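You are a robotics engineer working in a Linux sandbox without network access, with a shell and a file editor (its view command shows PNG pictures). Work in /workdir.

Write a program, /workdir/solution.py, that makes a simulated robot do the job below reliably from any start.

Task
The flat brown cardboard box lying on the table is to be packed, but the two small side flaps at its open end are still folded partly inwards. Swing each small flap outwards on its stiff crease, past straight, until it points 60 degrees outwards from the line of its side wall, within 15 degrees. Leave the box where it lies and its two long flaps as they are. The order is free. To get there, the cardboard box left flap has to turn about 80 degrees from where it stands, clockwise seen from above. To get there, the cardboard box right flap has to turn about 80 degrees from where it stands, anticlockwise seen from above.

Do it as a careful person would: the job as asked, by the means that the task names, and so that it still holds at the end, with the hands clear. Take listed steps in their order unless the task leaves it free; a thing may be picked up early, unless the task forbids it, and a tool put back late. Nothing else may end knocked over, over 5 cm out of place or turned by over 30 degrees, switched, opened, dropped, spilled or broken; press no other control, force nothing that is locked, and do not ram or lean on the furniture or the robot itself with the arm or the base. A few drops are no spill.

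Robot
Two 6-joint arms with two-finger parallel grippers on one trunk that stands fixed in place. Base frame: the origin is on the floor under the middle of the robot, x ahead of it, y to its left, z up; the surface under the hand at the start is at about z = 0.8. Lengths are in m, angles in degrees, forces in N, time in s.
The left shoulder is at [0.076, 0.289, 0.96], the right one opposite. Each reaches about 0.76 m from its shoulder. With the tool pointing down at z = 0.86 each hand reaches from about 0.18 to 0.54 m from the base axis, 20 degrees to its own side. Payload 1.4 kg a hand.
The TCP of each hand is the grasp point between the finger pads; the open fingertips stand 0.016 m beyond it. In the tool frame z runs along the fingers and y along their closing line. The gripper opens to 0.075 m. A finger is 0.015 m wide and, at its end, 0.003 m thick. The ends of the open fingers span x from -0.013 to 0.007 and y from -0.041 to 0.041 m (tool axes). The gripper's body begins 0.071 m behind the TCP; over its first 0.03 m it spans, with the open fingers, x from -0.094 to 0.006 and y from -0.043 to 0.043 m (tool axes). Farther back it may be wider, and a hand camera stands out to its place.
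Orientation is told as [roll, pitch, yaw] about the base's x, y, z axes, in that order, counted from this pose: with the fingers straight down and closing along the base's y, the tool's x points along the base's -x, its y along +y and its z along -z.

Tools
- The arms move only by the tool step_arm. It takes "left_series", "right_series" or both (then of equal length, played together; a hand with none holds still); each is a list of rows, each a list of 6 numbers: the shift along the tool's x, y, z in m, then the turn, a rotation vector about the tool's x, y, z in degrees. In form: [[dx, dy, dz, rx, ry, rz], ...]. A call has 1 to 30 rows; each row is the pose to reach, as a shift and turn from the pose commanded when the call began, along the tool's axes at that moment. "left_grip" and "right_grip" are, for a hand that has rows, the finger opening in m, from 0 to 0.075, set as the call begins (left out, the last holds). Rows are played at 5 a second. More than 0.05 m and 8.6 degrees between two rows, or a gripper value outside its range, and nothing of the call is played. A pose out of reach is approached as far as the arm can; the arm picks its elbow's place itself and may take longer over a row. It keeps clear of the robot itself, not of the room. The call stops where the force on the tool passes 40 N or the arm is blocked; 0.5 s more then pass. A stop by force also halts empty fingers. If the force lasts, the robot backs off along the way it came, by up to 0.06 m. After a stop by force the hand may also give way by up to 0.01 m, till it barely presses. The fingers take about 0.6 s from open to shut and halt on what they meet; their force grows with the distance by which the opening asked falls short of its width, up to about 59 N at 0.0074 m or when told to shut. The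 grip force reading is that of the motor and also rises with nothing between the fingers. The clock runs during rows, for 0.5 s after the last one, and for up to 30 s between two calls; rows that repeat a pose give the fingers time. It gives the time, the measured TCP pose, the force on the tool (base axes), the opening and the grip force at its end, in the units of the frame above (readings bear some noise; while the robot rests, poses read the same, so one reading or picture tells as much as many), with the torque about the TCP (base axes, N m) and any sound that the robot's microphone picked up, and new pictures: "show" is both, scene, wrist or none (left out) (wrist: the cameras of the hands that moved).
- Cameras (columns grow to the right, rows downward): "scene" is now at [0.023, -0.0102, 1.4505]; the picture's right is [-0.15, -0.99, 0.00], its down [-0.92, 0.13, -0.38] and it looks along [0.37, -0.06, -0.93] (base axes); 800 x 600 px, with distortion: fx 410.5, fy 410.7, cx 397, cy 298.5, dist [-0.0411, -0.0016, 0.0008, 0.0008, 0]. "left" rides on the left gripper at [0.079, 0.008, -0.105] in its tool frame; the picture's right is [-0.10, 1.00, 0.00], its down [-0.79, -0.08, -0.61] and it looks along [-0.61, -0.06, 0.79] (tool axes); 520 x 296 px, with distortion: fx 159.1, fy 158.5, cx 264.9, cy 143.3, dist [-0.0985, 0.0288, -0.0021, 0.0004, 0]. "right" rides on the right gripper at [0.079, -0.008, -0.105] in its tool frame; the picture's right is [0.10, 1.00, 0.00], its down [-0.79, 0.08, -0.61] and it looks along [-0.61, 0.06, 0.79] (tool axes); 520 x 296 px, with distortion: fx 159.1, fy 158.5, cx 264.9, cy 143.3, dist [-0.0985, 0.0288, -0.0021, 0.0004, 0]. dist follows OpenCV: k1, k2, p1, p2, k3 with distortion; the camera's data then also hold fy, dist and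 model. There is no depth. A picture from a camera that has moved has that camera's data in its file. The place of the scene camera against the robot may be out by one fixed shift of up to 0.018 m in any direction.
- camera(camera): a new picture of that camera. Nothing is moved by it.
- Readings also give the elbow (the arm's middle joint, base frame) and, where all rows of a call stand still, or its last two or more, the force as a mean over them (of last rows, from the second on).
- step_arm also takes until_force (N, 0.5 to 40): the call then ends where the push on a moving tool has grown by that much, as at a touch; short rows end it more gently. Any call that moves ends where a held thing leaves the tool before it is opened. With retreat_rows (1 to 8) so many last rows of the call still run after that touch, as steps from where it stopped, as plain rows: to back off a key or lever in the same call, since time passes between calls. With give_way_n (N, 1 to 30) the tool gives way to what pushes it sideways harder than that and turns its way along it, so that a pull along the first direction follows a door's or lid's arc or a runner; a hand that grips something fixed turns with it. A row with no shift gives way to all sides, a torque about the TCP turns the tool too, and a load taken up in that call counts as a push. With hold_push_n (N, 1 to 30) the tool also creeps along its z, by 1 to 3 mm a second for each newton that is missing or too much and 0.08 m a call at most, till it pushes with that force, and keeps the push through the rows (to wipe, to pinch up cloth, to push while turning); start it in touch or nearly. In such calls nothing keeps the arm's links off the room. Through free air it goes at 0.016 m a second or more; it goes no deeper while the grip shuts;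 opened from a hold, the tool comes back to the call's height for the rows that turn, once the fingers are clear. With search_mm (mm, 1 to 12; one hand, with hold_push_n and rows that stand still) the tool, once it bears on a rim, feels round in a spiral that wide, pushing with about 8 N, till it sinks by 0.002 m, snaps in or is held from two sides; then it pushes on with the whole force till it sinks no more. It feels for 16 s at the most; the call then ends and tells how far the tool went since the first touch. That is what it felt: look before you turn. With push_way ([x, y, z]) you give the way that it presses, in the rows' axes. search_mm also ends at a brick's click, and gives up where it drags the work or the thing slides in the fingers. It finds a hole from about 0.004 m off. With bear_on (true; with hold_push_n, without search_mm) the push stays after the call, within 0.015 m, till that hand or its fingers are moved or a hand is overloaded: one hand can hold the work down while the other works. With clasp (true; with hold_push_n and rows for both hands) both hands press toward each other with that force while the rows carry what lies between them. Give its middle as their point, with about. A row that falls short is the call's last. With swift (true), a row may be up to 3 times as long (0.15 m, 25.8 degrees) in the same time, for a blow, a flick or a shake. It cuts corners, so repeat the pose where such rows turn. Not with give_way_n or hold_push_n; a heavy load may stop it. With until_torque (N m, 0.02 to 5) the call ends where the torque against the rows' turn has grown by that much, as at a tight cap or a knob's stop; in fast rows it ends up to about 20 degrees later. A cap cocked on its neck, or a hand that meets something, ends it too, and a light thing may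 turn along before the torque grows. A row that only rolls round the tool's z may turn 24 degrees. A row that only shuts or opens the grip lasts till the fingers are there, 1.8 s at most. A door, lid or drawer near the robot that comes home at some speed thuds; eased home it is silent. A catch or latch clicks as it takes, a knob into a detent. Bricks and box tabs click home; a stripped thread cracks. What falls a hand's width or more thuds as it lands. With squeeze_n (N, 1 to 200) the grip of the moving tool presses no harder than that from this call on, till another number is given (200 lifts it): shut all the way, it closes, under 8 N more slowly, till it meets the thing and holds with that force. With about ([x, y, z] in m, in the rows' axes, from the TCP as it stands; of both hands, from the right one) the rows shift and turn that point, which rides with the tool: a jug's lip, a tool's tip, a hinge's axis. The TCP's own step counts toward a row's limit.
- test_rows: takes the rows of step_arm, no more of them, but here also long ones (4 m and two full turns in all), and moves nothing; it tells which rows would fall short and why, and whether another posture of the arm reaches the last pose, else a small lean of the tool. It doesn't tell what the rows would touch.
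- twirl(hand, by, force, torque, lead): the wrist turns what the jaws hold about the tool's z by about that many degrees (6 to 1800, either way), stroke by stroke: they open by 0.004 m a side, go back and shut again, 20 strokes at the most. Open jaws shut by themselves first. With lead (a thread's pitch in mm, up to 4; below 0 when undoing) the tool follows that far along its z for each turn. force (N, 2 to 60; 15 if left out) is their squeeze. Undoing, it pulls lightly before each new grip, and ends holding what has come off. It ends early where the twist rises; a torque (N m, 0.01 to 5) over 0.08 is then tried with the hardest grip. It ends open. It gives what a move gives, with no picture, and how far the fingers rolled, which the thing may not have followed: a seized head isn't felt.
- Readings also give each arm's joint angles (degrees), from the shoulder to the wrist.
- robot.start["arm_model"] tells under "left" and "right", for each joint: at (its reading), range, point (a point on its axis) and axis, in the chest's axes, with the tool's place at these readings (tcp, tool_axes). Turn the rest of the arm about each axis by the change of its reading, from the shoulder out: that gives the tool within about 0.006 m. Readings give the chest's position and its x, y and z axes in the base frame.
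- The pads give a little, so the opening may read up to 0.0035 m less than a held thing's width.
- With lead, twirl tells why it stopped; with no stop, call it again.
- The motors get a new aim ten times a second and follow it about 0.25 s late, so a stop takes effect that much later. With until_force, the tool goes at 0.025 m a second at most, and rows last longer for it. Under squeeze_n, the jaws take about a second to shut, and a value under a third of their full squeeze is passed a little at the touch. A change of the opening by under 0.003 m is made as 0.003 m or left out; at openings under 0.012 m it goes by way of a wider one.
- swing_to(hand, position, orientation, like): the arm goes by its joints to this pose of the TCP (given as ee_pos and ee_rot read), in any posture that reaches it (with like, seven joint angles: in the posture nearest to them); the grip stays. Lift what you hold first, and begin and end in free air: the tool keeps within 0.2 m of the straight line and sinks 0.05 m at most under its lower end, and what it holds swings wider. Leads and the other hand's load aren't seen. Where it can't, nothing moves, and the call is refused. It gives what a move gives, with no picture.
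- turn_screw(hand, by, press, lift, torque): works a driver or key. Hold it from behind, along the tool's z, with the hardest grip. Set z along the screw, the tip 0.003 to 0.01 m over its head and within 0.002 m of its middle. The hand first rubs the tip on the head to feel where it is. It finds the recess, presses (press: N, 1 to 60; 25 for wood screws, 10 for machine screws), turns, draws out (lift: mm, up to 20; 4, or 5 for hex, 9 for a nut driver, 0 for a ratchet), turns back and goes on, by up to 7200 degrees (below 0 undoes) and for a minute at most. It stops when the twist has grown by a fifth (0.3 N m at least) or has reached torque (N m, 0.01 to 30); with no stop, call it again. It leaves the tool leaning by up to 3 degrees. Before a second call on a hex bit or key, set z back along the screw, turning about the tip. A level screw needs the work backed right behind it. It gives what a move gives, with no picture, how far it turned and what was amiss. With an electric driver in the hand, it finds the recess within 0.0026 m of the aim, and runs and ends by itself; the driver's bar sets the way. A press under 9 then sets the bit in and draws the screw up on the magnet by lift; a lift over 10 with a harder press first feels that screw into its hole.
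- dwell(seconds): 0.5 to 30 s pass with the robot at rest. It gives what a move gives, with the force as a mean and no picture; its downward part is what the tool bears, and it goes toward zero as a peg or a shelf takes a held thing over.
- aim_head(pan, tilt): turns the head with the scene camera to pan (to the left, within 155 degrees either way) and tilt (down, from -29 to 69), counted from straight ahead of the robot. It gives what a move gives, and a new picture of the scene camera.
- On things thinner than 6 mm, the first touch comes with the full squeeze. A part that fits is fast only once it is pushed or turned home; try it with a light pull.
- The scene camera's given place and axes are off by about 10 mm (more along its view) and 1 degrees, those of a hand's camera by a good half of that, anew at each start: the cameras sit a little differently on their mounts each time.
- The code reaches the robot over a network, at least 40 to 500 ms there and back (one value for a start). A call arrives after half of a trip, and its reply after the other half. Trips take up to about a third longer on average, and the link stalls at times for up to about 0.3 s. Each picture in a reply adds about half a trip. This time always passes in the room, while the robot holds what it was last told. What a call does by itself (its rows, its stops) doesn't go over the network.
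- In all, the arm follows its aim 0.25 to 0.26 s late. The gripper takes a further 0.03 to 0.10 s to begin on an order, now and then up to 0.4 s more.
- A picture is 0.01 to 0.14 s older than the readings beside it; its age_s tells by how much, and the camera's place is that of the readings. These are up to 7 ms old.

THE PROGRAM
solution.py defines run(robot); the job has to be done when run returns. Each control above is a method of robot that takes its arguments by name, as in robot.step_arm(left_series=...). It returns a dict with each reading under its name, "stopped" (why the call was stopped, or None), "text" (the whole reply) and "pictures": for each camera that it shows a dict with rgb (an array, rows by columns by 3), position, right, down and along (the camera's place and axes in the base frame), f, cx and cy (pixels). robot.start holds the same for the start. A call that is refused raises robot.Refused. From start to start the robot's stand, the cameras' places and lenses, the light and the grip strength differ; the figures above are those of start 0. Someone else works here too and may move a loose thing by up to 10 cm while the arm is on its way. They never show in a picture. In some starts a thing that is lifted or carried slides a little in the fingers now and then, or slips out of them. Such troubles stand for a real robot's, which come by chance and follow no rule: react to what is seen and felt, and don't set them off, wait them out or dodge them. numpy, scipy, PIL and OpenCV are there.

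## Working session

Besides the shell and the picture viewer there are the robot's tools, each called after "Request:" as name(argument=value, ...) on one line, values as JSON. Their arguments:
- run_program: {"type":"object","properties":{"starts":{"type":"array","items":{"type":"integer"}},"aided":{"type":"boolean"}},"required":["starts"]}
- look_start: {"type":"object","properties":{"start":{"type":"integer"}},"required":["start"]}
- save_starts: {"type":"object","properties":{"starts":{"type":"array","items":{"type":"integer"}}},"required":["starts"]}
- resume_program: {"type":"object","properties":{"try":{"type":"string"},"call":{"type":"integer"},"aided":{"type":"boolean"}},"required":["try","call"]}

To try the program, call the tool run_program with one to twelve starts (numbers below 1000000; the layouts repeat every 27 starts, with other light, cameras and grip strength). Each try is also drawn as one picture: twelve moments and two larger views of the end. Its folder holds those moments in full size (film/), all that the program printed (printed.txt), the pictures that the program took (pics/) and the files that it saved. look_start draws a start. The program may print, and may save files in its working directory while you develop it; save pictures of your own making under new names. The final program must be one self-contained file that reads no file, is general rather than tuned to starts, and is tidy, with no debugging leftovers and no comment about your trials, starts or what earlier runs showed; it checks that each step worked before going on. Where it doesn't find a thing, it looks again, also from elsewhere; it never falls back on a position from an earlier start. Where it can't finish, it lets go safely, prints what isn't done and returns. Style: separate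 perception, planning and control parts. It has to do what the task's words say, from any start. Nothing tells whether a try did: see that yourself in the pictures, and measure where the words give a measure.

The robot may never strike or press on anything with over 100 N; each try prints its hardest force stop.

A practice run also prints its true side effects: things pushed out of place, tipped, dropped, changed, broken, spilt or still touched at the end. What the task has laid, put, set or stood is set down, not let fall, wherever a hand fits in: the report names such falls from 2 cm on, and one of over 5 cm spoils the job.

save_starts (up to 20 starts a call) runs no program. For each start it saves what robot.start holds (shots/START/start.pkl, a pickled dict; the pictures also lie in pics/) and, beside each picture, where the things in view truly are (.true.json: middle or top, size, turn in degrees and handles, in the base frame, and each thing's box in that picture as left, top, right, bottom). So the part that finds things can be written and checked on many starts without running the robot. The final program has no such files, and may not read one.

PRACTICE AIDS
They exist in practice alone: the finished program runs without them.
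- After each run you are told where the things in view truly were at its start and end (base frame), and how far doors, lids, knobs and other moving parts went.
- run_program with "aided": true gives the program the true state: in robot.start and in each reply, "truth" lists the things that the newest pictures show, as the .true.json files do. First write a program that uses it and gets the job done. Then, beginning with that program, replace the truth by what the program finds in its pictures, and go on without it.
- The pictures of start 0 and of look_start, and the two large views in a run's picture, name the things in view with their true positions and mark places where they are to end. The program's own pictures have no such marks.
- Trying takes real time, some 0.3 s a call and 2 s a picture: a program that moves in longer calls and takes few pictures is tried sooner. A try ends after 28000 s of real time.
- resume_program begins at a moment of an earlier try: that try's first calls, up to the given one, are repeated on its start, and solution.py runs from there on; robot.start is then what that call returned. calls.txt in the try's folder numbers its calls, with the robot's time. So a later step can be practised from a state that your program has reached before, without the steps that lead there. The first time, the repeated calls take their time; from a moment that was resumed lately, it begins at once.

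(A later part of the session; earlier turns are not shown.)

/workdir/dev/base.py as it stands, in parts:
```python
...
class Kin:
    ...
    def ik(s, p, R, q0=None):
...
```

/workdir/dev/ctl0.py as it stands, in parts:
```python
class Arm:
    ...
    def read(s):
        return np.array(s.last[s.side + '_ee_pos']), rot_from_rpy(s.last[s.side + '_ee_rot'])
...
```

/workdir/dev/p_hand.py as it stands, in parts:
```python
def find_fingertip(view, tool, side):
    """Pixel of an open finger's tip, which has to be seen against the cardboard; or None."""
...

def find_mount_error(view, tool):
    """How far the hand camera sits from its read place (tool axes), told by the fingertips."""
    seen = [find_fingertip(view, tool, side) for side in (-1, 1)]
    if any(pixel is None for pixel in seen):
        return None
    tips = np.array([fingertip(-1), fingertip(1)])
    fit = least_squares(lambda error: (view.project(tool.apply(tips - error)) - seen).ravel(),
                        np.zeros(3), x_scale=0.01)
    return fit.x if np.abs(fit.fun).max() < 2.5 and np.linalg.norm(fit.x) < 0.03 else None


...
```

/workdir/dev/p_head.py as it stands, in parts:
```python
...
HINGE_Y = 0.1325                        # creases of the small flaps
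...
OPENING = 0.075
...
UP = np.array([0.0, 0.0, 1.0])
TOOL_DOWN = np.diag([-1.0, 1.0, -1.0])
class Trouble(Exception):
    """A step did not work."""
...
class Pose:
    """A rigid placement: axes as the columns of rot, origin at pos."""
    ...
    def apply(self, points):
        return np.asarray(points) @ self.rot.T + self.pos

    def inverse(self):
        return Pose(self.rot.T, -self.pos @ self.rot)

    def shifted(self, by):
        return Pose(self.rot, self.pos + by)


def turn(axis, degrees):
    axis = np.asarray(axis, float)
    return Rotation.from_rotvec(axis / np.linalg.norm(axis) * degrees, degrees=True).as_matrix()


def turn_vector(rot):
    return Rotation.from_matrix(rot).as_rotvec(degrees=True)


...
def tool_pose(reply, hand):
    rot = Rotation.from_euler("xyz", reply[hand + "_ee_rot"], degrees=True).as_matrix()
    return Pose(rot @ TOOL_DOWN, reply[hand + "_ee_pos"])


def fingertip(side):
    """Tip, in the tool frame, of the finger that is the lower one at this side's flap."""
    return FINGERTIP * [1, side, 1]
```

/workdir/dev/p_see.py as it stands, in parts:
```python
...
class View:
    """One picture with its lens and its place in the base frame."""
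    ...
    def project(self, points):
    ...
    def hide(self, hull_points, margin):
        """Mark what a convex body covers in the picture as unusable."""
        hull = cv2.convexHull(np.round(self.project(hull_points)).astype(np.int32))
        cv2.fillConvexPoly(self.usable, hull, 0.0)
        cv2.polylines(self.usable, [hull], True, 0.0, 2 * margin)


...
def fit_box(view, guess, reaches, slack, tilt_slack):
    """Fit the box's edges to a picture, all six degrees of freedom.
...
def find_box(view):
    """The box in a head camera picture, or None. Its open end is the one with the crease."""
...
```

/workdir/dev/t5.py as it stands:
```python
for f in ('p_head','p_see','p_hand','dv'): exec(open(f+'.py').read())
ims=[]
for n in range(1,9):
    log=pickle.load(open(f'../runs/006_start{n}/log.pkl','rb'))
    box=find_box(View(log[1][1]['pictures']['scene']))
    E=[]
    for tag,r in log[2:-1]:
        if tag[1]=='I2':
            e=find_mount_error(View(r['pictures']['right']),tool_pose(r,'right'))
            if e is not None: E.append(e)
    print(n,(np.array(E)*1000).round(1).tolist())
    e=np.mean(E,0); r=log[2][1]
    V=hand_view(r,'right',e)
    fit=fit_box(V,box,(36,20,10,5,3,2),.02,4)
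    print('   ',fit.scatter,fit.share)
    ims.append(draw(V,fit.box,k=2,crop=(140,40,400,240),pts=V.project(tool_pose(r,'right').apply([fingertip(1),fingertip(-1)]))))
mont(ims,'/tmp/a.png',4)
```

View /tmp/a.png

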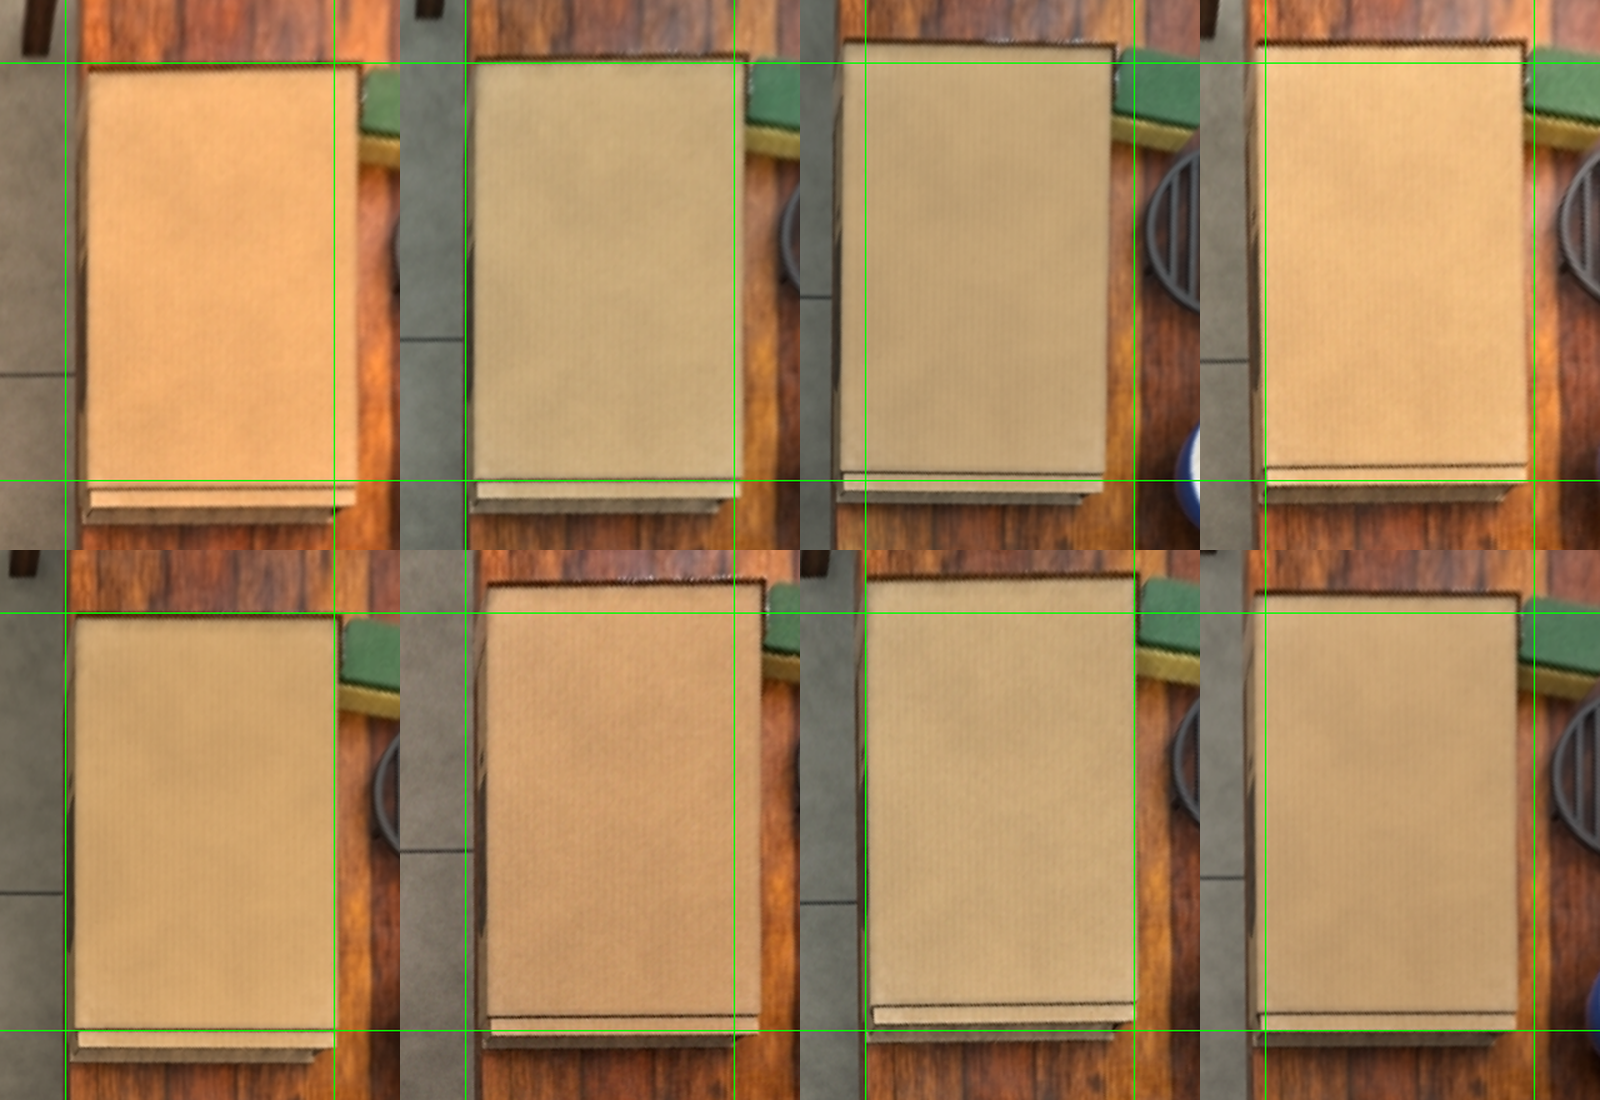

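```bash
cd /workdir/dev && cat > t6.py <<'EOF'
for f in ('p_head','p_see','p_hand','dv'): exec(open(f+'.py').read())
for n in (2,4,5):
    log=pickle.load(open(f'../runs/006_start{n}/log.pkl','rb'))
    for tag,r in log[2:-1]:
        if tag[1] in('I2',):
            V=View(r['pictures']['right']);T=tool_pose(r,'right'); c=T.inverse()@V.pose
            print(n,tag,c.pos*1000,turn_vector(c.rot),[find_fingertip(V,T,s) for s in (-1,1)],r['right_finger_gap'])
EOF
python3 t6.py; sed -i 's/^    e=np.mean(E,0)/    if not E: continue\n    e=np.mean(E,0)/; s/^    print/    0 and print/' t5.py; python3 t5.py
```

```text
2 (-1, 'I2') [  78.5   -7.8 -104.1] [-30.4 -27.7  81.2] [array([209.7, 119.5]), array([301.4, 127.1])] 0.075
2 (-1, 'I2') [  78.3   -8.1 -104. ] [-30.5 -27.7  81.2] [array([209.8, 119.6]), array([301.3, 127.1])] 0.075
2 (1, 'I2') [  79.5   -7.5 -104. ] [-30.6 -27.7  81.1] [array([209.5, 119.7]), array([301.4, 126.9])] 0.075
2 (1, 'I2') [  79.7   -7.7 -103.6] [-30.7 -27.8  81.1] [array([209.4, 119.7]), array([301.5, 126.9])] 0.075
4 (-1, 'I2') [  79.6   -8.8 -104.9] [-30.5 -27.8  81.1] [array([223.3, 119.5]), array([311. , 127.7])] 0.0751
4 (-1, 'I2') [  79.8   -8.8 -104.7] [-30.6 -27.8  81.1] [array([223.2, 119.6]), array([311. , 127.6])] 0.0751
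4 (1, 'I2') [  78.8   -6.9 -105. ] [-30.6 -27.7  81.1] [array([223.5, 119.7]), array([311.2, 127.4])] 0.0751
4 (1, 'I2') [  78.5   -6.7 -105.4] [-30.5 -27.6  81.1] [array([223.5, 119.7]), array([311.2, 127.2])] 0.0751
5 (-1, 'I2') [  80.7   -8.9 -104.1] [-30.5 -27.7  81.2] [array([230.3, 111.3]), array([318.8, 120.3])] 0.075
5 (-1, 'I2') [  80.5   -8.9 -104.4] [-30.5 -27.7  81.2] [array([230.3, 111.2]), array([319.1, 119.5])] 0.075
5 (1, 'I2') [  79.8   -6.8 -104.3] [-30.5 -27.8  81.1] [array([230.6, 111.3]), array([318.3, 120. ])] 0.075
5 (1, 'I2') [  80.    -6.7 -104. ] [-30.6 -27.8  81.3] [array([230.6, 111.3]), array([317.9, 120.2])] 0.075
```

View /tmp/a.png

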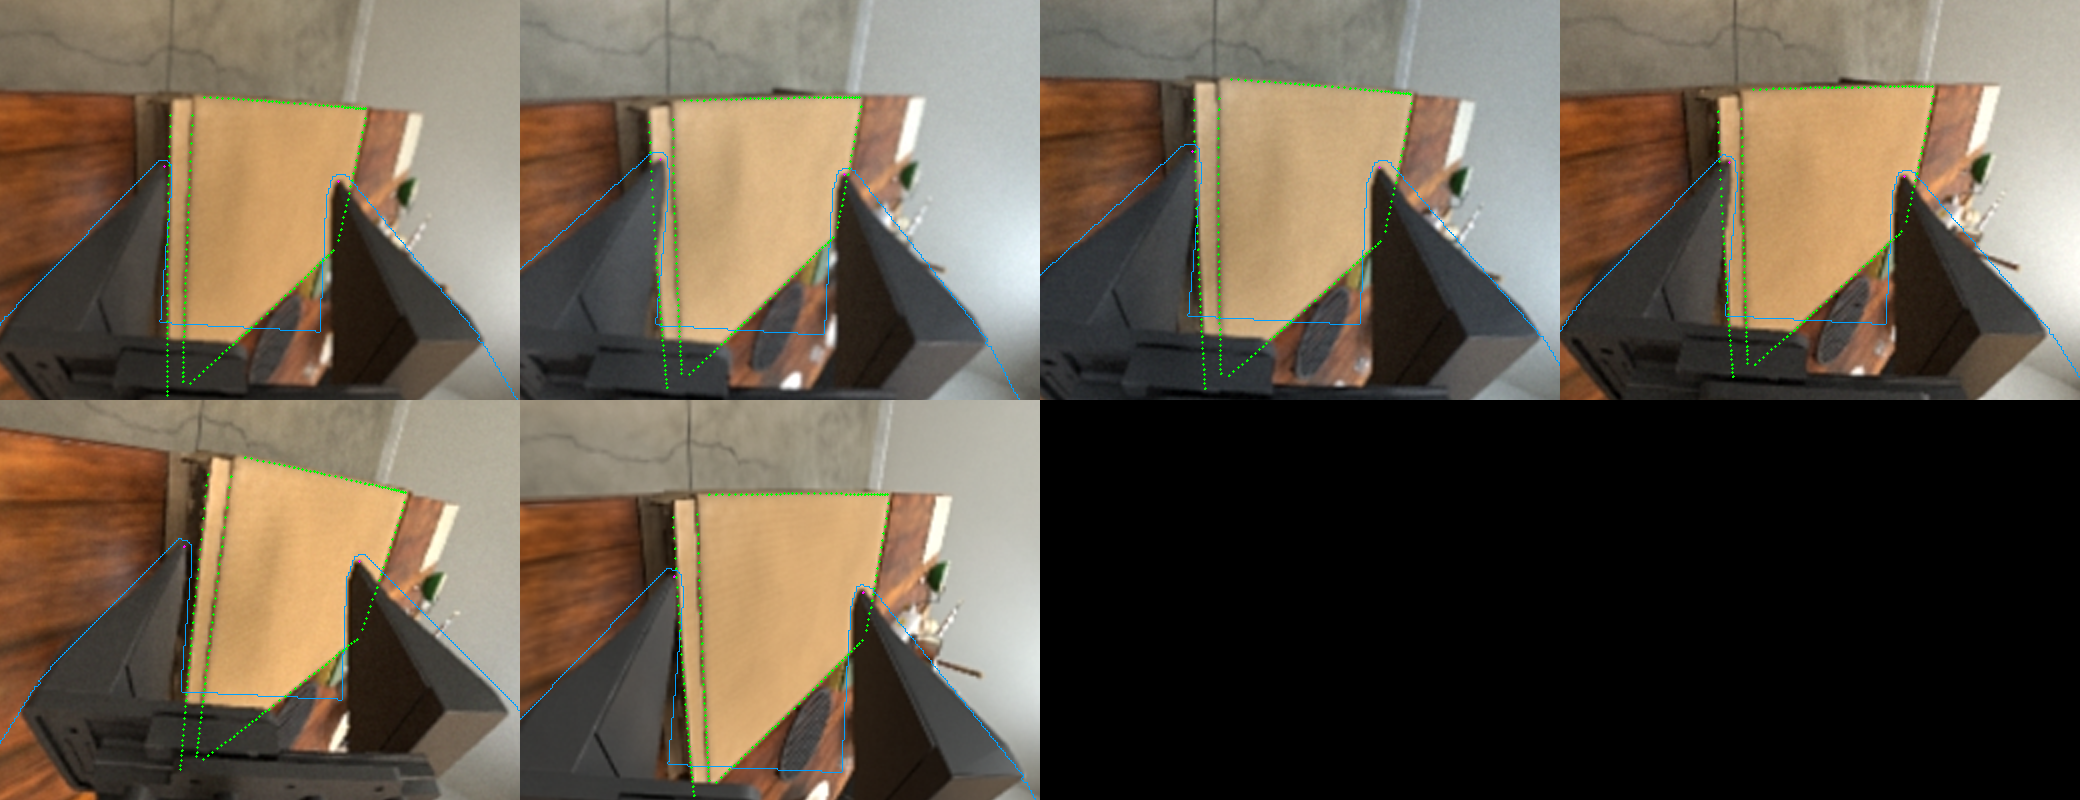

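```bash
cd /workdir/dev && python3 - <<'EOF'
s=open('p_hand.py').read()
i=s.index('def find_mount_error')
s=s[:i]+'''def find_mount(view, tool):
    """The hand camera's true pose in the tool frame, told by the fingertips; or None."""
    seen = [find_fingertip(view, tool, side) for side in (-1, 1)]
    if any(pixel is None for pixel in seen):
        return None
    tips = np.array([fingertip(-1), fingertip(1)])
    fit = least_squares(lambda error: (view.project(tool.apply(tips - error)) - seen).ravel(),
                        np.zeros(3), x_scale=0.01)
    if np.abs(fit.fun).max() > 2.5 or np.linalg.norm(fit.x) > 0.03:
        return None
    return (tool.inverse() @ view.pose).shifted(fit.x)


def hand_view(picture, tool, mount):
    """A hand camera picture, placed by its mount, with the gripper masked out."""
    view = View(picture)
    view.pose = tool @ mount
    finger = np.array([[0.006, 0.0375, 0.016], [0.006, 0.041, 0.016], [-0.005, 0.0375, 0.016],
                       [0.006, 0.0375, -0.064], [0.006, 0.062, -0.06], [-0.07, 0.0375, -0.064]])
    for side in (-1, 1):
        view.hide(tool.apply(finger * [1, side, 1]), 2)
    view.hide(tool.apply([[x, y, z] for x in (-0.075, 0.006) for y in (-0.06, 0.06)
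                          for z in (-0.064, -0.13)]), 2)
    return view


'''
open('p_hand.py','w').write(s)
EOF
cat > p_plan.py <<'EOF'
# --------------------------------------------------------------------------
# Planning
# --------------------------------------------------------------------------

PARKED = {"left": Pose(TOOL_DOWN, [0.22, 0.42, 1.0]), "right": Pose(TOOL_DOWN, [0.24, -0.36, 1.0])}
HOOK_PITCH, HOOK_YAW = 35, 15           # the finger slopes down into the box and aims outwards
SLOT_Z = 0.016                          # height of the fingertip between the long flaps


def hook_pose(side, place):
    """Tool pose in the box frame that puts the lower fingertip at a place by a small flap.

    place is (out of the open end, outwards from the side wall, up) from the foot of the
    flap's crease. The finger's straight edge and the camera face outwards.
    """
    level = np.array([[0, 0, -1], [side, 0, 0], [0, -side, 0]])
    rot = turn([0, -1, 0], HOOK_PITCH) @ turn(UP, -side * HOOK_YAW) @ level
    tip = [place[0], side * (HINGE_Y + place[1]), place[2]]
    return Pose(rot, tip - rot @ fingertip(side))


def tip_place(side, box, tool):
    """Where the lower fingertip is, in the terms of hook_pose."""
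    x, y, z = (box.inverse() @ tool).apply(fingertip(side))
    return np.array([x, side * y - HINGE_Y, z])


def transit_pose():
    """Tool pose in the box frame, high before the open end, midway between the two rolls."""
    rot = turn(UP, 180) @ turn([0, -1, 0], 40) @ TOOL_DOWN
    return Pose(rot, [0.06, 0.0, 0.21])


def path_rows(start, poses, step, turn_step=7.0):
    """Poses along a path through the given ones, no more than a step apart."""
    rows = []
    for goal in poses:
        shift, spin = goal.pos - start.pos, turn_vector(start.rot.T @ goal.rot)
        count = int(np.ceil(max(np.linalg.norm(shift) / step, np.linalg.norm(spin) / turn_step, 1)))
        for share in np.arange(1, count + 1) / count:
            rot = Rotation.from_rotvec(share * spin, degrees=True).as_matrix()
            rows.append(Pose(start.rot @ rot, start.pos + share * shift))
        start = goal
    return rows


EOF
cat > p_arm.py <<'EOF'
# --------------------------------------------------------------------------
# Control
# --------------------------------------------------------------------------

class Arm:
    """Moves one arm along base-frame paths and keeps track of its commanded pose."""

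    def __init__(self, robot, hand):
        self.robot, self.hand = robot, hand
        self.reply = robot.start
        self.command = self.pose

    @property
    def pose(self):
        return tool_pose(self.reply, self.hand)

    def follow(self, poses, step=0.03, show=None):
        """Go through the poses, step metres a row."""
        path = path_rows(self.command, poses, step)
        while path:
            part, path = path[:30], path[30:]
            back = self.command.inverse()
            rows = [np.r_[row.pos, turn_vector(row.rot)].tolist() for row in (back @ p for p in part)]
            options = {self.hand + "_series": rows, self.hand + "_grip": OPENING}
            if show and not path:
                options["show"] = show
            self.reply = self.robot.step_arm(**options)
            self.command = part[-1]
            if self.reply["stopped"] or np.linalg.norm(self.pose.pos - self.command.pos) > 0.02:
                self.command = self.pose
                raise Trouble(f"the {self.hand} arm did not get there: "
                              f"{self.reply['stopped'] or 'out of reach'}")


EOF
cat > e5.py <<'EOF'
import pickle
LOG=[]
def keep(tag, r, **kw):
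    LOG.append((tag, r, kw)); return r
def run(robot):
    try: run2(robot)
    except Trouble as e: print('TROUBLE', e)
    finally: pickle.dump(LOG, open('log.pkl', 'wb'))
def run2(robot):
    np.set_printoptions(precision=1, suppress=True)
    L, R = Arm(robot, 'left'), Arm(robot, 'right')
    keep('start', robot.start)
    rng = np.random.default_rng(int(abs(robot.start['left_ee_pos'][0]) * 1e4))
    L.follow([PARKED['left']]); R.follow([PARKED['right']])
    r = keep('head', robot.aim_head(pan=5, tilt=55))
    S = dict(box=find_box(View(r['pictures']['scene'])), mount=None)
    def look(s, tag, reaches=(8, 4, 2), slack=.006, tilt=1.5):
        r = R.reply
        V = hand_view(r['pictures']['right'], R.pose, S['mount'])
        fit = fit_box(V, S['box'], reaches, slack, tilt)
        if fit is None or fit.share < .5:
            keep((s, tag), r); raise Trouble('lost %s %s' % (tag, fit))
        S['box'] = fit.box
        keep((s, tag), r, box=(fit.box.rot, fit.box.pos), cmd=(R.command.rot, R.command.pos), mount=(S['mount'].rot, S['mount'].pos))
        return tip_place(s, S['box'], R.pose)
    def go(s, places, step=.02, show='wrist', lag=0):
        R.follow([(S['box'] @ hook_pose(s, p)).shifted(lag) for p in places], step, show)
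    def servo(s, tag, place, step=.006):
        go(s, [place], step)
        for i in range(3):
            err = look(s, tag) - place
            if np.abs(err).max() < .002 or i == 2: return
            go(s, [place], step, lag=0.7 * (R.command.pos - R.pose.pos))
    for s in (-1, 1):
        R.follow([S['box'] @ transit_pose()])
        go(s, [(0.02, -.06, .14), (-.03, -.06, .11)], .03)
        if S['mount'] is None:
            V = View(R.reply['pictures']['right'])
            S['mount'] = R.pose.inverse() @ V.pose
        look(s, 'S0', (36, 20, 10, 5, 3, 2), .02, 4)
        go(s, [(-.03, -.06, .075)])
        m = find_mount(View(R.reply['pictures']['right']), R.pose)
        if m is not None: S['mount'] = m
        else: print('no mount')
        look(s, 'S1', (20, 10, 5, 3, 2), .02, 4)
        if s < 0:
            keep((s, 'narrow'), robot.step_arm(right_series=[[0] * 6] * 5, right_grip=.02, show='wrist'))
            robot.step_arm(right_series=[[0] * 6] * 3, right_grip=OPENING)
        go(s, [(.045, -.02, .075), (.045, -.02, .05)]); look(s, 'V2')
        for k in range(2):
            servo(s, 'V3', np.array([.038, -.02, SLOT_Z]))
            servo(s, 'V4', np.array([.009, -.018, SLOT_Z]), .004)
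            if k == 0:
                path = [(.009, rng.uniform(.003, .014), SLOT_Z)]
            else:
                path = [(.009, .006, SLOT_Z), (.007, .012, SLOT_Z), (.005, .016, SLOT_Z)]
            go(s, path, .002); p = look(s, 'C')
            go(s, [(p[0] + .004, p[1] - .006, SLOT_Z), (.038, p[1] - .015, SLOT_Z), (.038, -.055, .022)], .01); look(s, 'I1')
            go(s, [(.04, -.055, .07), (-.01, -.055, .07)]); look(s, 'I2')
            go(s, [(.04, -.03, .07), (.038, -.03, .04)]); look(s, 'I3')
        go(s, [(.05, -.04, .14)], show=None)
    R.follow([S['box'] @ transit_pose(), PARKED['right']], show='scene'); keep('end', R.reply)
EOF
cat p_head.py p_see.py p_hand.py p_plan.py p_arm.py e5.py > ../solution.py
cat > t7.py <<'EOF'
for f in ('p_head','p_plan'): exec(open(f+'.py').read())
exec(open('base.py').read())
np.set_printoptions(precision=3,suppress=True,linewidth=200)
s=pickle.load(open('../shots/0/start.pkl','rb')); K=Kin(s,'right')
for sh in (0,.071):
  box=Pose(turn(UP,225),[.4195+sh,-.0195+sh,.8])
  q=None
  P=[PARKED['right'],box@transit_pose()]+[box@hook_pose(-1,p) for p in [(.02,-.06,.14),(-.03,-.06,.075),(.04,-.055,.016),(.005,.016,.016),(.05,-.04,.14)]]+[box@transit_pose()]+[box@hook_pose(1,p) for p in [(.02,-.06,.14),(-.03,-.06,.075),(.04,-.055,.016),(.005,.016,.016)]]
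  for p in P:
    q,e=K.ik(p.pos,p.rot,q); print(q.round(),round(e,4))
EOF
python3 t7.py
```

```text
[-15.  -9. 108.  81.  90. -15.] 0.0
[ 35.   1. 103.  36.  84.  -8.] 0.0
[ 31.   6. 124.  -2.  64.  81.] 0.0
[ 33.  23. 119. -15.  65.  83.] 0.0
[ 31.  23. 140. -35.  64.  81.] 0.0
[ 45.  27. 134. -36.  75.  90.] 0.0
[ 34.  -2. 132.  -3.  66.  83.] 0.0
[ 35.   1. 103.  36.  84.  -8.] 0.0
[ 39.   4. 127.  -7. 100. -94.] 0.0
[ 40.  22. 122. -20. 101. -93.] 0.0
[ 38.  22. 143. -41.  99. -94.] 0.0
[  27.   29.  130.  -36.   90. -100.] 0.0
[-15.  -9. 108.  81.  90. -15.] 0.0
[37. 23. 76. 41. 85. -6.] 0.0
[35. 25. 99.  3. 67. 83.] 0.0
[36. 41. 90. -4. 67. 84.] 0.0
[ 35.  37. 114. -24.  67.  84.] 0.0
[ 45.  41. 106. -23.  75.  90.] 0.0
[ 37.  19. 109.  -1.  68.  85.] 0.0
[37. 23. 76. 41. 85. -6.] 0.0
[ 40.  24. 102.  -1. 101. -93.] 0.0
[ 41.  40.  92.  -8. 102. -92.] 0.0
[ 39.  36. 116. -28. 100. -93.] 0.0
[ 31.  43. 103. -22.  93. -98.] 0.0
```

```bash
cd /workdir/dev; ls; cat p_head.py p_see.py
```

```text
base.py
cam0.py
ctl0.py
dv.py
e1.py
e2.py
e3.py
e4.py
e5.py
mont.py
p_arm.py
p_hand.py
p_head.py
p_plan.py
p_see.py
t1.py
t2.py
t3.py
t4.py
t5.py
t6.py
t7.py
"""Swing the two small side flaps of a flat cardboard box outwards.

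The head camera finds the box. The right hand then rolls on its side, slips its
lower finger under the upper long flap and sweeps each small flap outwards. The
hand camera guides the finger and measures the flap's angle afterwards.

Box frame: the origin is on the table, midway between the small flaps' creases;
x points out of the open end, z up. side is +1 or -1, the sign of a flap's y.
"""
from collections import namedtuple

import cv2
import numpy as np
from scipy.ndimage import gaussian_filter1d
from scipy.optimize import least_squares
from scipy.spatial.transform import Rotation

# Sizes in metres, angles in degrees.
TABLE_Z = 0.8
BOX_LENGTH, BOX_HALF_WIDTH, BOX_HEIGHT = 0.417, 0.134, 0.038
CREASE_X = 0.002                        # dark line between the top and its long flap
LIP_X, LIP_Z = 0.022, 0.039             # free edge of the upper long flap
HINGE_Y = 0.1325                        # creases of the small flaps
FLAP_LENGTH, FLAP_THICKNESS = 0.018, 0.003
FLAP_BOTTOM, FLAP_TOP = 0.004, 0.034

OPENING = 0.075
FINGERTIP = np.array([0.005, 0.0385, 0.016])    # camera-side corner of the +y finger

UP = np.array([0.0, 0.0, 1.0])
TOOL_DOWN = np.diag([-1.0, 1.0, -1.0])


class Trouble(Exception):
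    """A step did not work."""


# --------------------------------------------------------------------------
# Geometry
# --------------------------------------------------------------------------

class Pose:
    """A rigid placement: axes as the columns of rot, origin at pos."""

    def __init__(self, rot, pos):
        self.rot, self.pos = np.asarray(rot, float), np.asarray(pos, float)

    def __matmul__(self, other):
        return Pose(self.rot @ other.rot, self.apply(other.pos))

    def apply(self, points):
        return np.asarray(points) @ self.rot.T + self.pos

    def inverse(self):
        return Pose(self.rot.T, -self.pos @ self.rot)

    def shifted(self, by):
        return Pose(self.rot, self.pos + by)


def turn(axis, degrees):
    axis = np.asarray(axis, float)
    return Rotation.from_rotvec(axis / np.linalg.norm(axis) * degrees, degrees=True).as_matrix()


def turn_vector(rot):
    return Rotation.from_matrix(rot).as_rotvec(degrees=True)


def between(start, end, count):
    """count points spread evenly over a segment, without its ends."""
    return np.linspace(start, end, 2 * count + 1)[1::2]


def tool_pose(reply, hand):
    rot = Rotation.from_euler("xyz", reply[hand + "_ee_rot"], degrees=True).as_matrix()
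    return Pose(rot @ TOOL_DOWN, reply[hand + "_ee_pos"])


def fingertip(side):
    """Tip, in the tool frame, of the finger that is the lower one at this side's flap."""
    return FINGERTIP * [1, side, 1]


# --------------------------------------------------------------------------
# Perception
# --------------------------------------------------------------------------

class View:
    """One picture with its lens and its place in the base frame."""

    def __init__(self, picture):
        self.rgb = np.asarray(picture["rgb"], np.float32)
        axes = np.column_stack([picture["right"], picture["down"], picture["along"]])
        self.pose = Pose(Rotation.from_matrix(axes).as_matrix(), picture["position"])
        self.focal = np.array([picture["f"], picture.get("fy", picture["f"])], float)
        self.centre = np.array([picture["cx"], picture["cy"]], float)
        self.lens = np.asarray(picture.get("dist", np.zeros(5)), float)
        self.usable = np.ones(self.rgb.shape[:2], np.float32)

    def project(self, points):
        local = self.pose.inverse().apply(points)
        flat = local[..., :2] / np.maximum(local[..., 2:], 1e-3)
        flat /= np.maximum(1.0, np.linalg.norm(flat, axis=-1, keepdims=True) / 2.4)
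        x, y = flat[..., 0], flat[..., 1]
        k1, k2, p1, p2, k3 = self.lens
        r2 = x * x + y * y
        gain = 1 + r2 * (k1 + r2 * (k2 + r2 * k3))
        bent = np.stack([x * gain + 2 * p1 * x * y + p2 * (r2 + 2 * x * x),
                         y * gain + p1 * (r2 + 2 * y * y) + 2 * p2 * x * y], axis=-1)
        return bent * self.focal + self.centre

    def hide(self, hull_points, margin):
        """Mark what a convex body covers in the picture as unusable."""
        hull = cv2.convexHull(np.round(self.project(hull_points)).astype(np.int32))
        cv2.fillConvexPoly(self.usable, hull, 0.0)
        cv2.polylines(self.usable, [hull], True, 0.0, 2 * margin)


def sample(image, pixels):
    """The image's values at an array of pixel places; zero outside."""
    pixels = np.asarray(pixels, np.float32)
    values = cv2.remap(image, pixels.reshape(-1, pixels.shape[-2], 2), None, cv2.INTER_LINEAR)
    return values.reshape(pixels.shape[:-1] + image.shape[2:])


def shades(rgb):
    """Log brightness, redness and yellowness."""
    red, green, blue = np.moveaxis(np.log(np.asarray(rgb, np.float32) + 6), -1, 0)
    return np.stack([green, red - green, green - blue], axis=-1)


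def likeness(rgb, colour, spread=(0.35, 0.09, 0.14)):
    """1 where the picture has this colour, falling to 0 away from it."""
    away = (shades(rgb) - shades(colour)) / np.float32(spread)
    return np.exp(-0.5 * np.sum(away ** 2, axis=-1) ** 2)


def is_brown(colour):
    brightness, redness, yellowness = shades(colour)
    return brightness > 4.2 and 0.03 < redness < 0.5 and 0.15 < yellowness < 0.7


def top_colour(view, box):
    """Colour of the box's top where it is expected, or None if that isn't brown."""
    grid = np.stack(np.meshgrid(np.linspace(-0.3, -0.04, 14), np.linspace(-0.1, 0.1, 14),
                                [BOX_HEIGHT]), axis=-1).reshape(-1, 3)
    pixels = view.project(box.apply(grid))
    colours = sample(view.rgb, pixels)[sample(view.usable, pixels) > 0.99]
    if len(colours) < 15:
        return None
    colour = np.median(colours, axis=0)
    return colour if is_brown(colour) else None


def box_edges():
    """Points along the edges of the box's top: name, place, direction, outward direction."""
    half, top = BOX_HALF_WIDTH, BOX_HEIGHT
    lines = [("lip", [LIP_X, -0.125, LIP_Z], [LIP_X, 0.125, LIP_Z], [1, 0, 0], 40),
             ("crease", [CREASE_X, -0.125, top], [CREASE_X, 0.125, top], [1, 0, 0], 40),
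             ("end", [-BOX_LENGTH, -0.125, top], [-BOX_LENGTH, 0.125, top], [-1, 0, 0], 20)]
    for side, name in ((-1, "left"), (1, "right")):
        y = side * half
        lines += [(name, [-0.005, y, top], [-0.12, y, top], [0, side, 0], 18),
                  (name, [-0.12, y, top], [0.01 - BOX_LENGTH, y, top], [0, side, 0], 22)]
    names = np.concatenate([[line[0]] * line[4] for line in lines])
    places = np.concatenate([between(line[1], line[2], line[4]) for line in lines])
    outward = np.concatenate([[line[3]] * line[4] for line in lines]).astype(float)
    return names, places, np.cross(UP, outward), outward


def edge_frames(view, places, along, outward):
    """Pixel place, unit tangent and outward unit normal of edge points in a picture."""
    pixels = view.project(places)
    tangent = view.project(places + 1e-3 * along) - pixels
    tangent /= np.maximum(np.linalg.norm(tangent, axis=-1, keepdims=True), 1e-9)
    normal = tangent[..., ::-1] * [1, -1]
    facing = np.sum(normal * (view.project(places + 1e-3 * outward) - pixels), axis=-1)
    return pixels, tangent, normal * np.where(facing < 0, -1, 1)[..., None]


def search_edges(view, box, card, reach):
    """Look across each edge of the top, within reach pixels, for where it really runs."""
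    names, places, along, outward = box_edges()
    pixels, tangent, normal = edge_frames(view, box.apply(places), along @ box.rot.T,
                                          outward @ box.rot.T)
    offsets = np.arange(-reach - 4, reach + 4.1, 0.5)
    lines = pixels[:, None] + offsets[:, None] * normal[:, None]
    rgb = np.mean([sample(view.rgb, lines + k * tangent[:, None]) for k in (-1, 0, 1)], axis=0)
    on_card = sample(card, lines)
    inside, outside = np.roll(on_card, 6, axis=1), np.roll(on_card, -6, axis=1)
    rim = np.linalg.norm(gaussian_filter1d(rgb, 1.2, axis=1, order=1), axis=-1)
    dark_line = gaussian_filter1d(rgb.sum(axis=-1), 2.0, axis=1, order=2)
    crease = (names == "crease")[:, None]
    response = np.where(crease, dark_line, rim)
    score = response * inside * np.where(crease, outside, 1 - outside)
    score *= np.exp(-0.5 * (offsets / reach) ** 2) * (np.abs(offsets) <= reach)
    peak = (response >= np.roll(response, 1, axis=1)) & (response >= np.roll(response, -1, axis=1))
    score *= peak
    best, rows = np.clip(np.argmax(score, axis=1), 1, len(offsets) - 2), np.arange(len(names))
    before, at, after = (response[rows, best + k] for k in (-1, 0, 1))
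    shift = offsets[best] + 0.25 * (before - after) / np.minimum(before - 2 * at + after, -1e-6)
    found = pixels + shift[:, None] * normal
    good = (score[rows, best] > 1.0) & (sample(view.usable, found) > 0.99)
    good &= sample(view.usable, found + 3 * normal) > 0.99
    if reach > 4:
        good &= names != "crease"
    expected = sample(view.usable, pixels) > 0.99
    return names, places, normal, found, good, expected


Fit = namedtuple("Fit", "box scatter share edges")


def fit_box(view, guess, reaches, slack, tilt_slack):
    """Fit the box's edges to a picture, all six degrees of freedom.

    The fit starts from guess and is held to it within slack (m) and tilt_slack.
    Returns None where the picture doesn't show the box there.
    """
    colour = top_colour(view, guess)
    if colour is None:
        return None
    card = likeness(cv2.GaussianBlur(view.rgb, (0, 0), 0.7), colour)
    card = cv2.morphologyEx(card, cv2.MORPH_CLOSE, np.ones((7, 7), np.uint8))
    pivot = guess.inverse().apply(view.pose.pos)

    def moved(change):
        rot = Rotation.from_rotvec(change[3:] * tilt_slack, degrees=True).as_matrix()
        return guess @ Pose(rot, pivot - rot @ pivot + change[:3] * slack)

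    change = np.zeros(6)
    for reach in reaches:
        names, places, normal, found, good, expected = search_edges(view, moved(change), card, reach)
        if good.sum() < 30:
            return None

        def misses(change):
            return np.sum((view.project(moved(change).apply(places)) - found) * normal, axis=1)

        def cost(change, soft=0.12 * reach):
            miss = misses(change)[good] / soft
            return np.r_[np.sign(miss) * np.sqrt(np.log1p(miss ** 2)), 1.5 * change]

        change = least_squares(cost, change, max_nfev=30).x
    miss = np.abs(misses(change))
    close = good & (miss < 1.0)
    edges = {name: int(close[names == name].sum()) for name in set(names)}
    return Fit(moved(change), float(np.median(miss[good])), close.sum() / max(expected.sum(), 1), edges)


def top_rectangles(view):
    """Yield the centre and long direction of each plain brown patch of the box's size."""
    step = 0.003
    x, y = np.meshgrid(np.arange(0.05, 1.2, step), np.arange(-0.7, 0.8, step))
    plane = np.stack([x, y, np.full_like(x, TABLE_Z + BOX_HEIGHT)], axis=-1)
    plan = cv2.GaussianBlur(sample(view.rgb, view.project(plane)), (0, 0), 0.8)
    smooth = cv2.blur(plan, (15, 15))
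    done = np.zeros(x.shape, bool)
    for row, col in np.ndindex(x.shape[0] // 20, x.shape[1] // 20):
        seed = (20 * row + 10, 20 * col + 10)
        if done[seed] or not is_brown(smooth[seed]):
            continue
        alike = (likeness(plan, smooth[seed], (0.25, 0.06, 0.09)) > 0.5).astype(np.uint8)
        alike = cv2.morphologyEx(alike, cv2.MORPH_OPEN, np.ones((9, 9), np.uint8))
        if not alike[seed]:
            continue
        labels = cv2.connectedComponents(alike)[1]
        patch = labels == labels[seed]
        centre, size, angle = cv2.minAreaRect(cv2.findNonZero(patch.astype(np.uint8)))
        width, length = sorted(np.array(size) * step)
        if (abs(width - 2 * BOX_HALF_WIDTH) < 0.03 and abs(length - BOX_LENGTH) < 0.05
                and patch.sum() > 0.75 * size[0] * size[1]):
            done |= patch
            yield plane[0, 0] + np.r_[centre, 0] * step, angle + (90 if size[0] < size[1] else 0)


def find_box(view):
    """The box in a head camera picture, or None. Its open end is the one with the crease."""
    fits = []
    for centre, angle in top_rectangles(view):
        for yaw in (angle, angle + 180):
            rot = turn(UP, yaw)
            guess = Pose(rot, centre + rot @ [BOX_LENGTH / 2, 0, -BOX_HEIGHT])
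            fit = fit_box(view, guess, (16, 8, 4, 2), 0.02, 1.5)
            if fit and fit.share > 0.55 and fit.edges["crease"] >= 20 and fit.edges["lip"] >= 15:
                fits.append(fit)
    return max(fits, key=lambda fit: fit.share).box if fits else None
```

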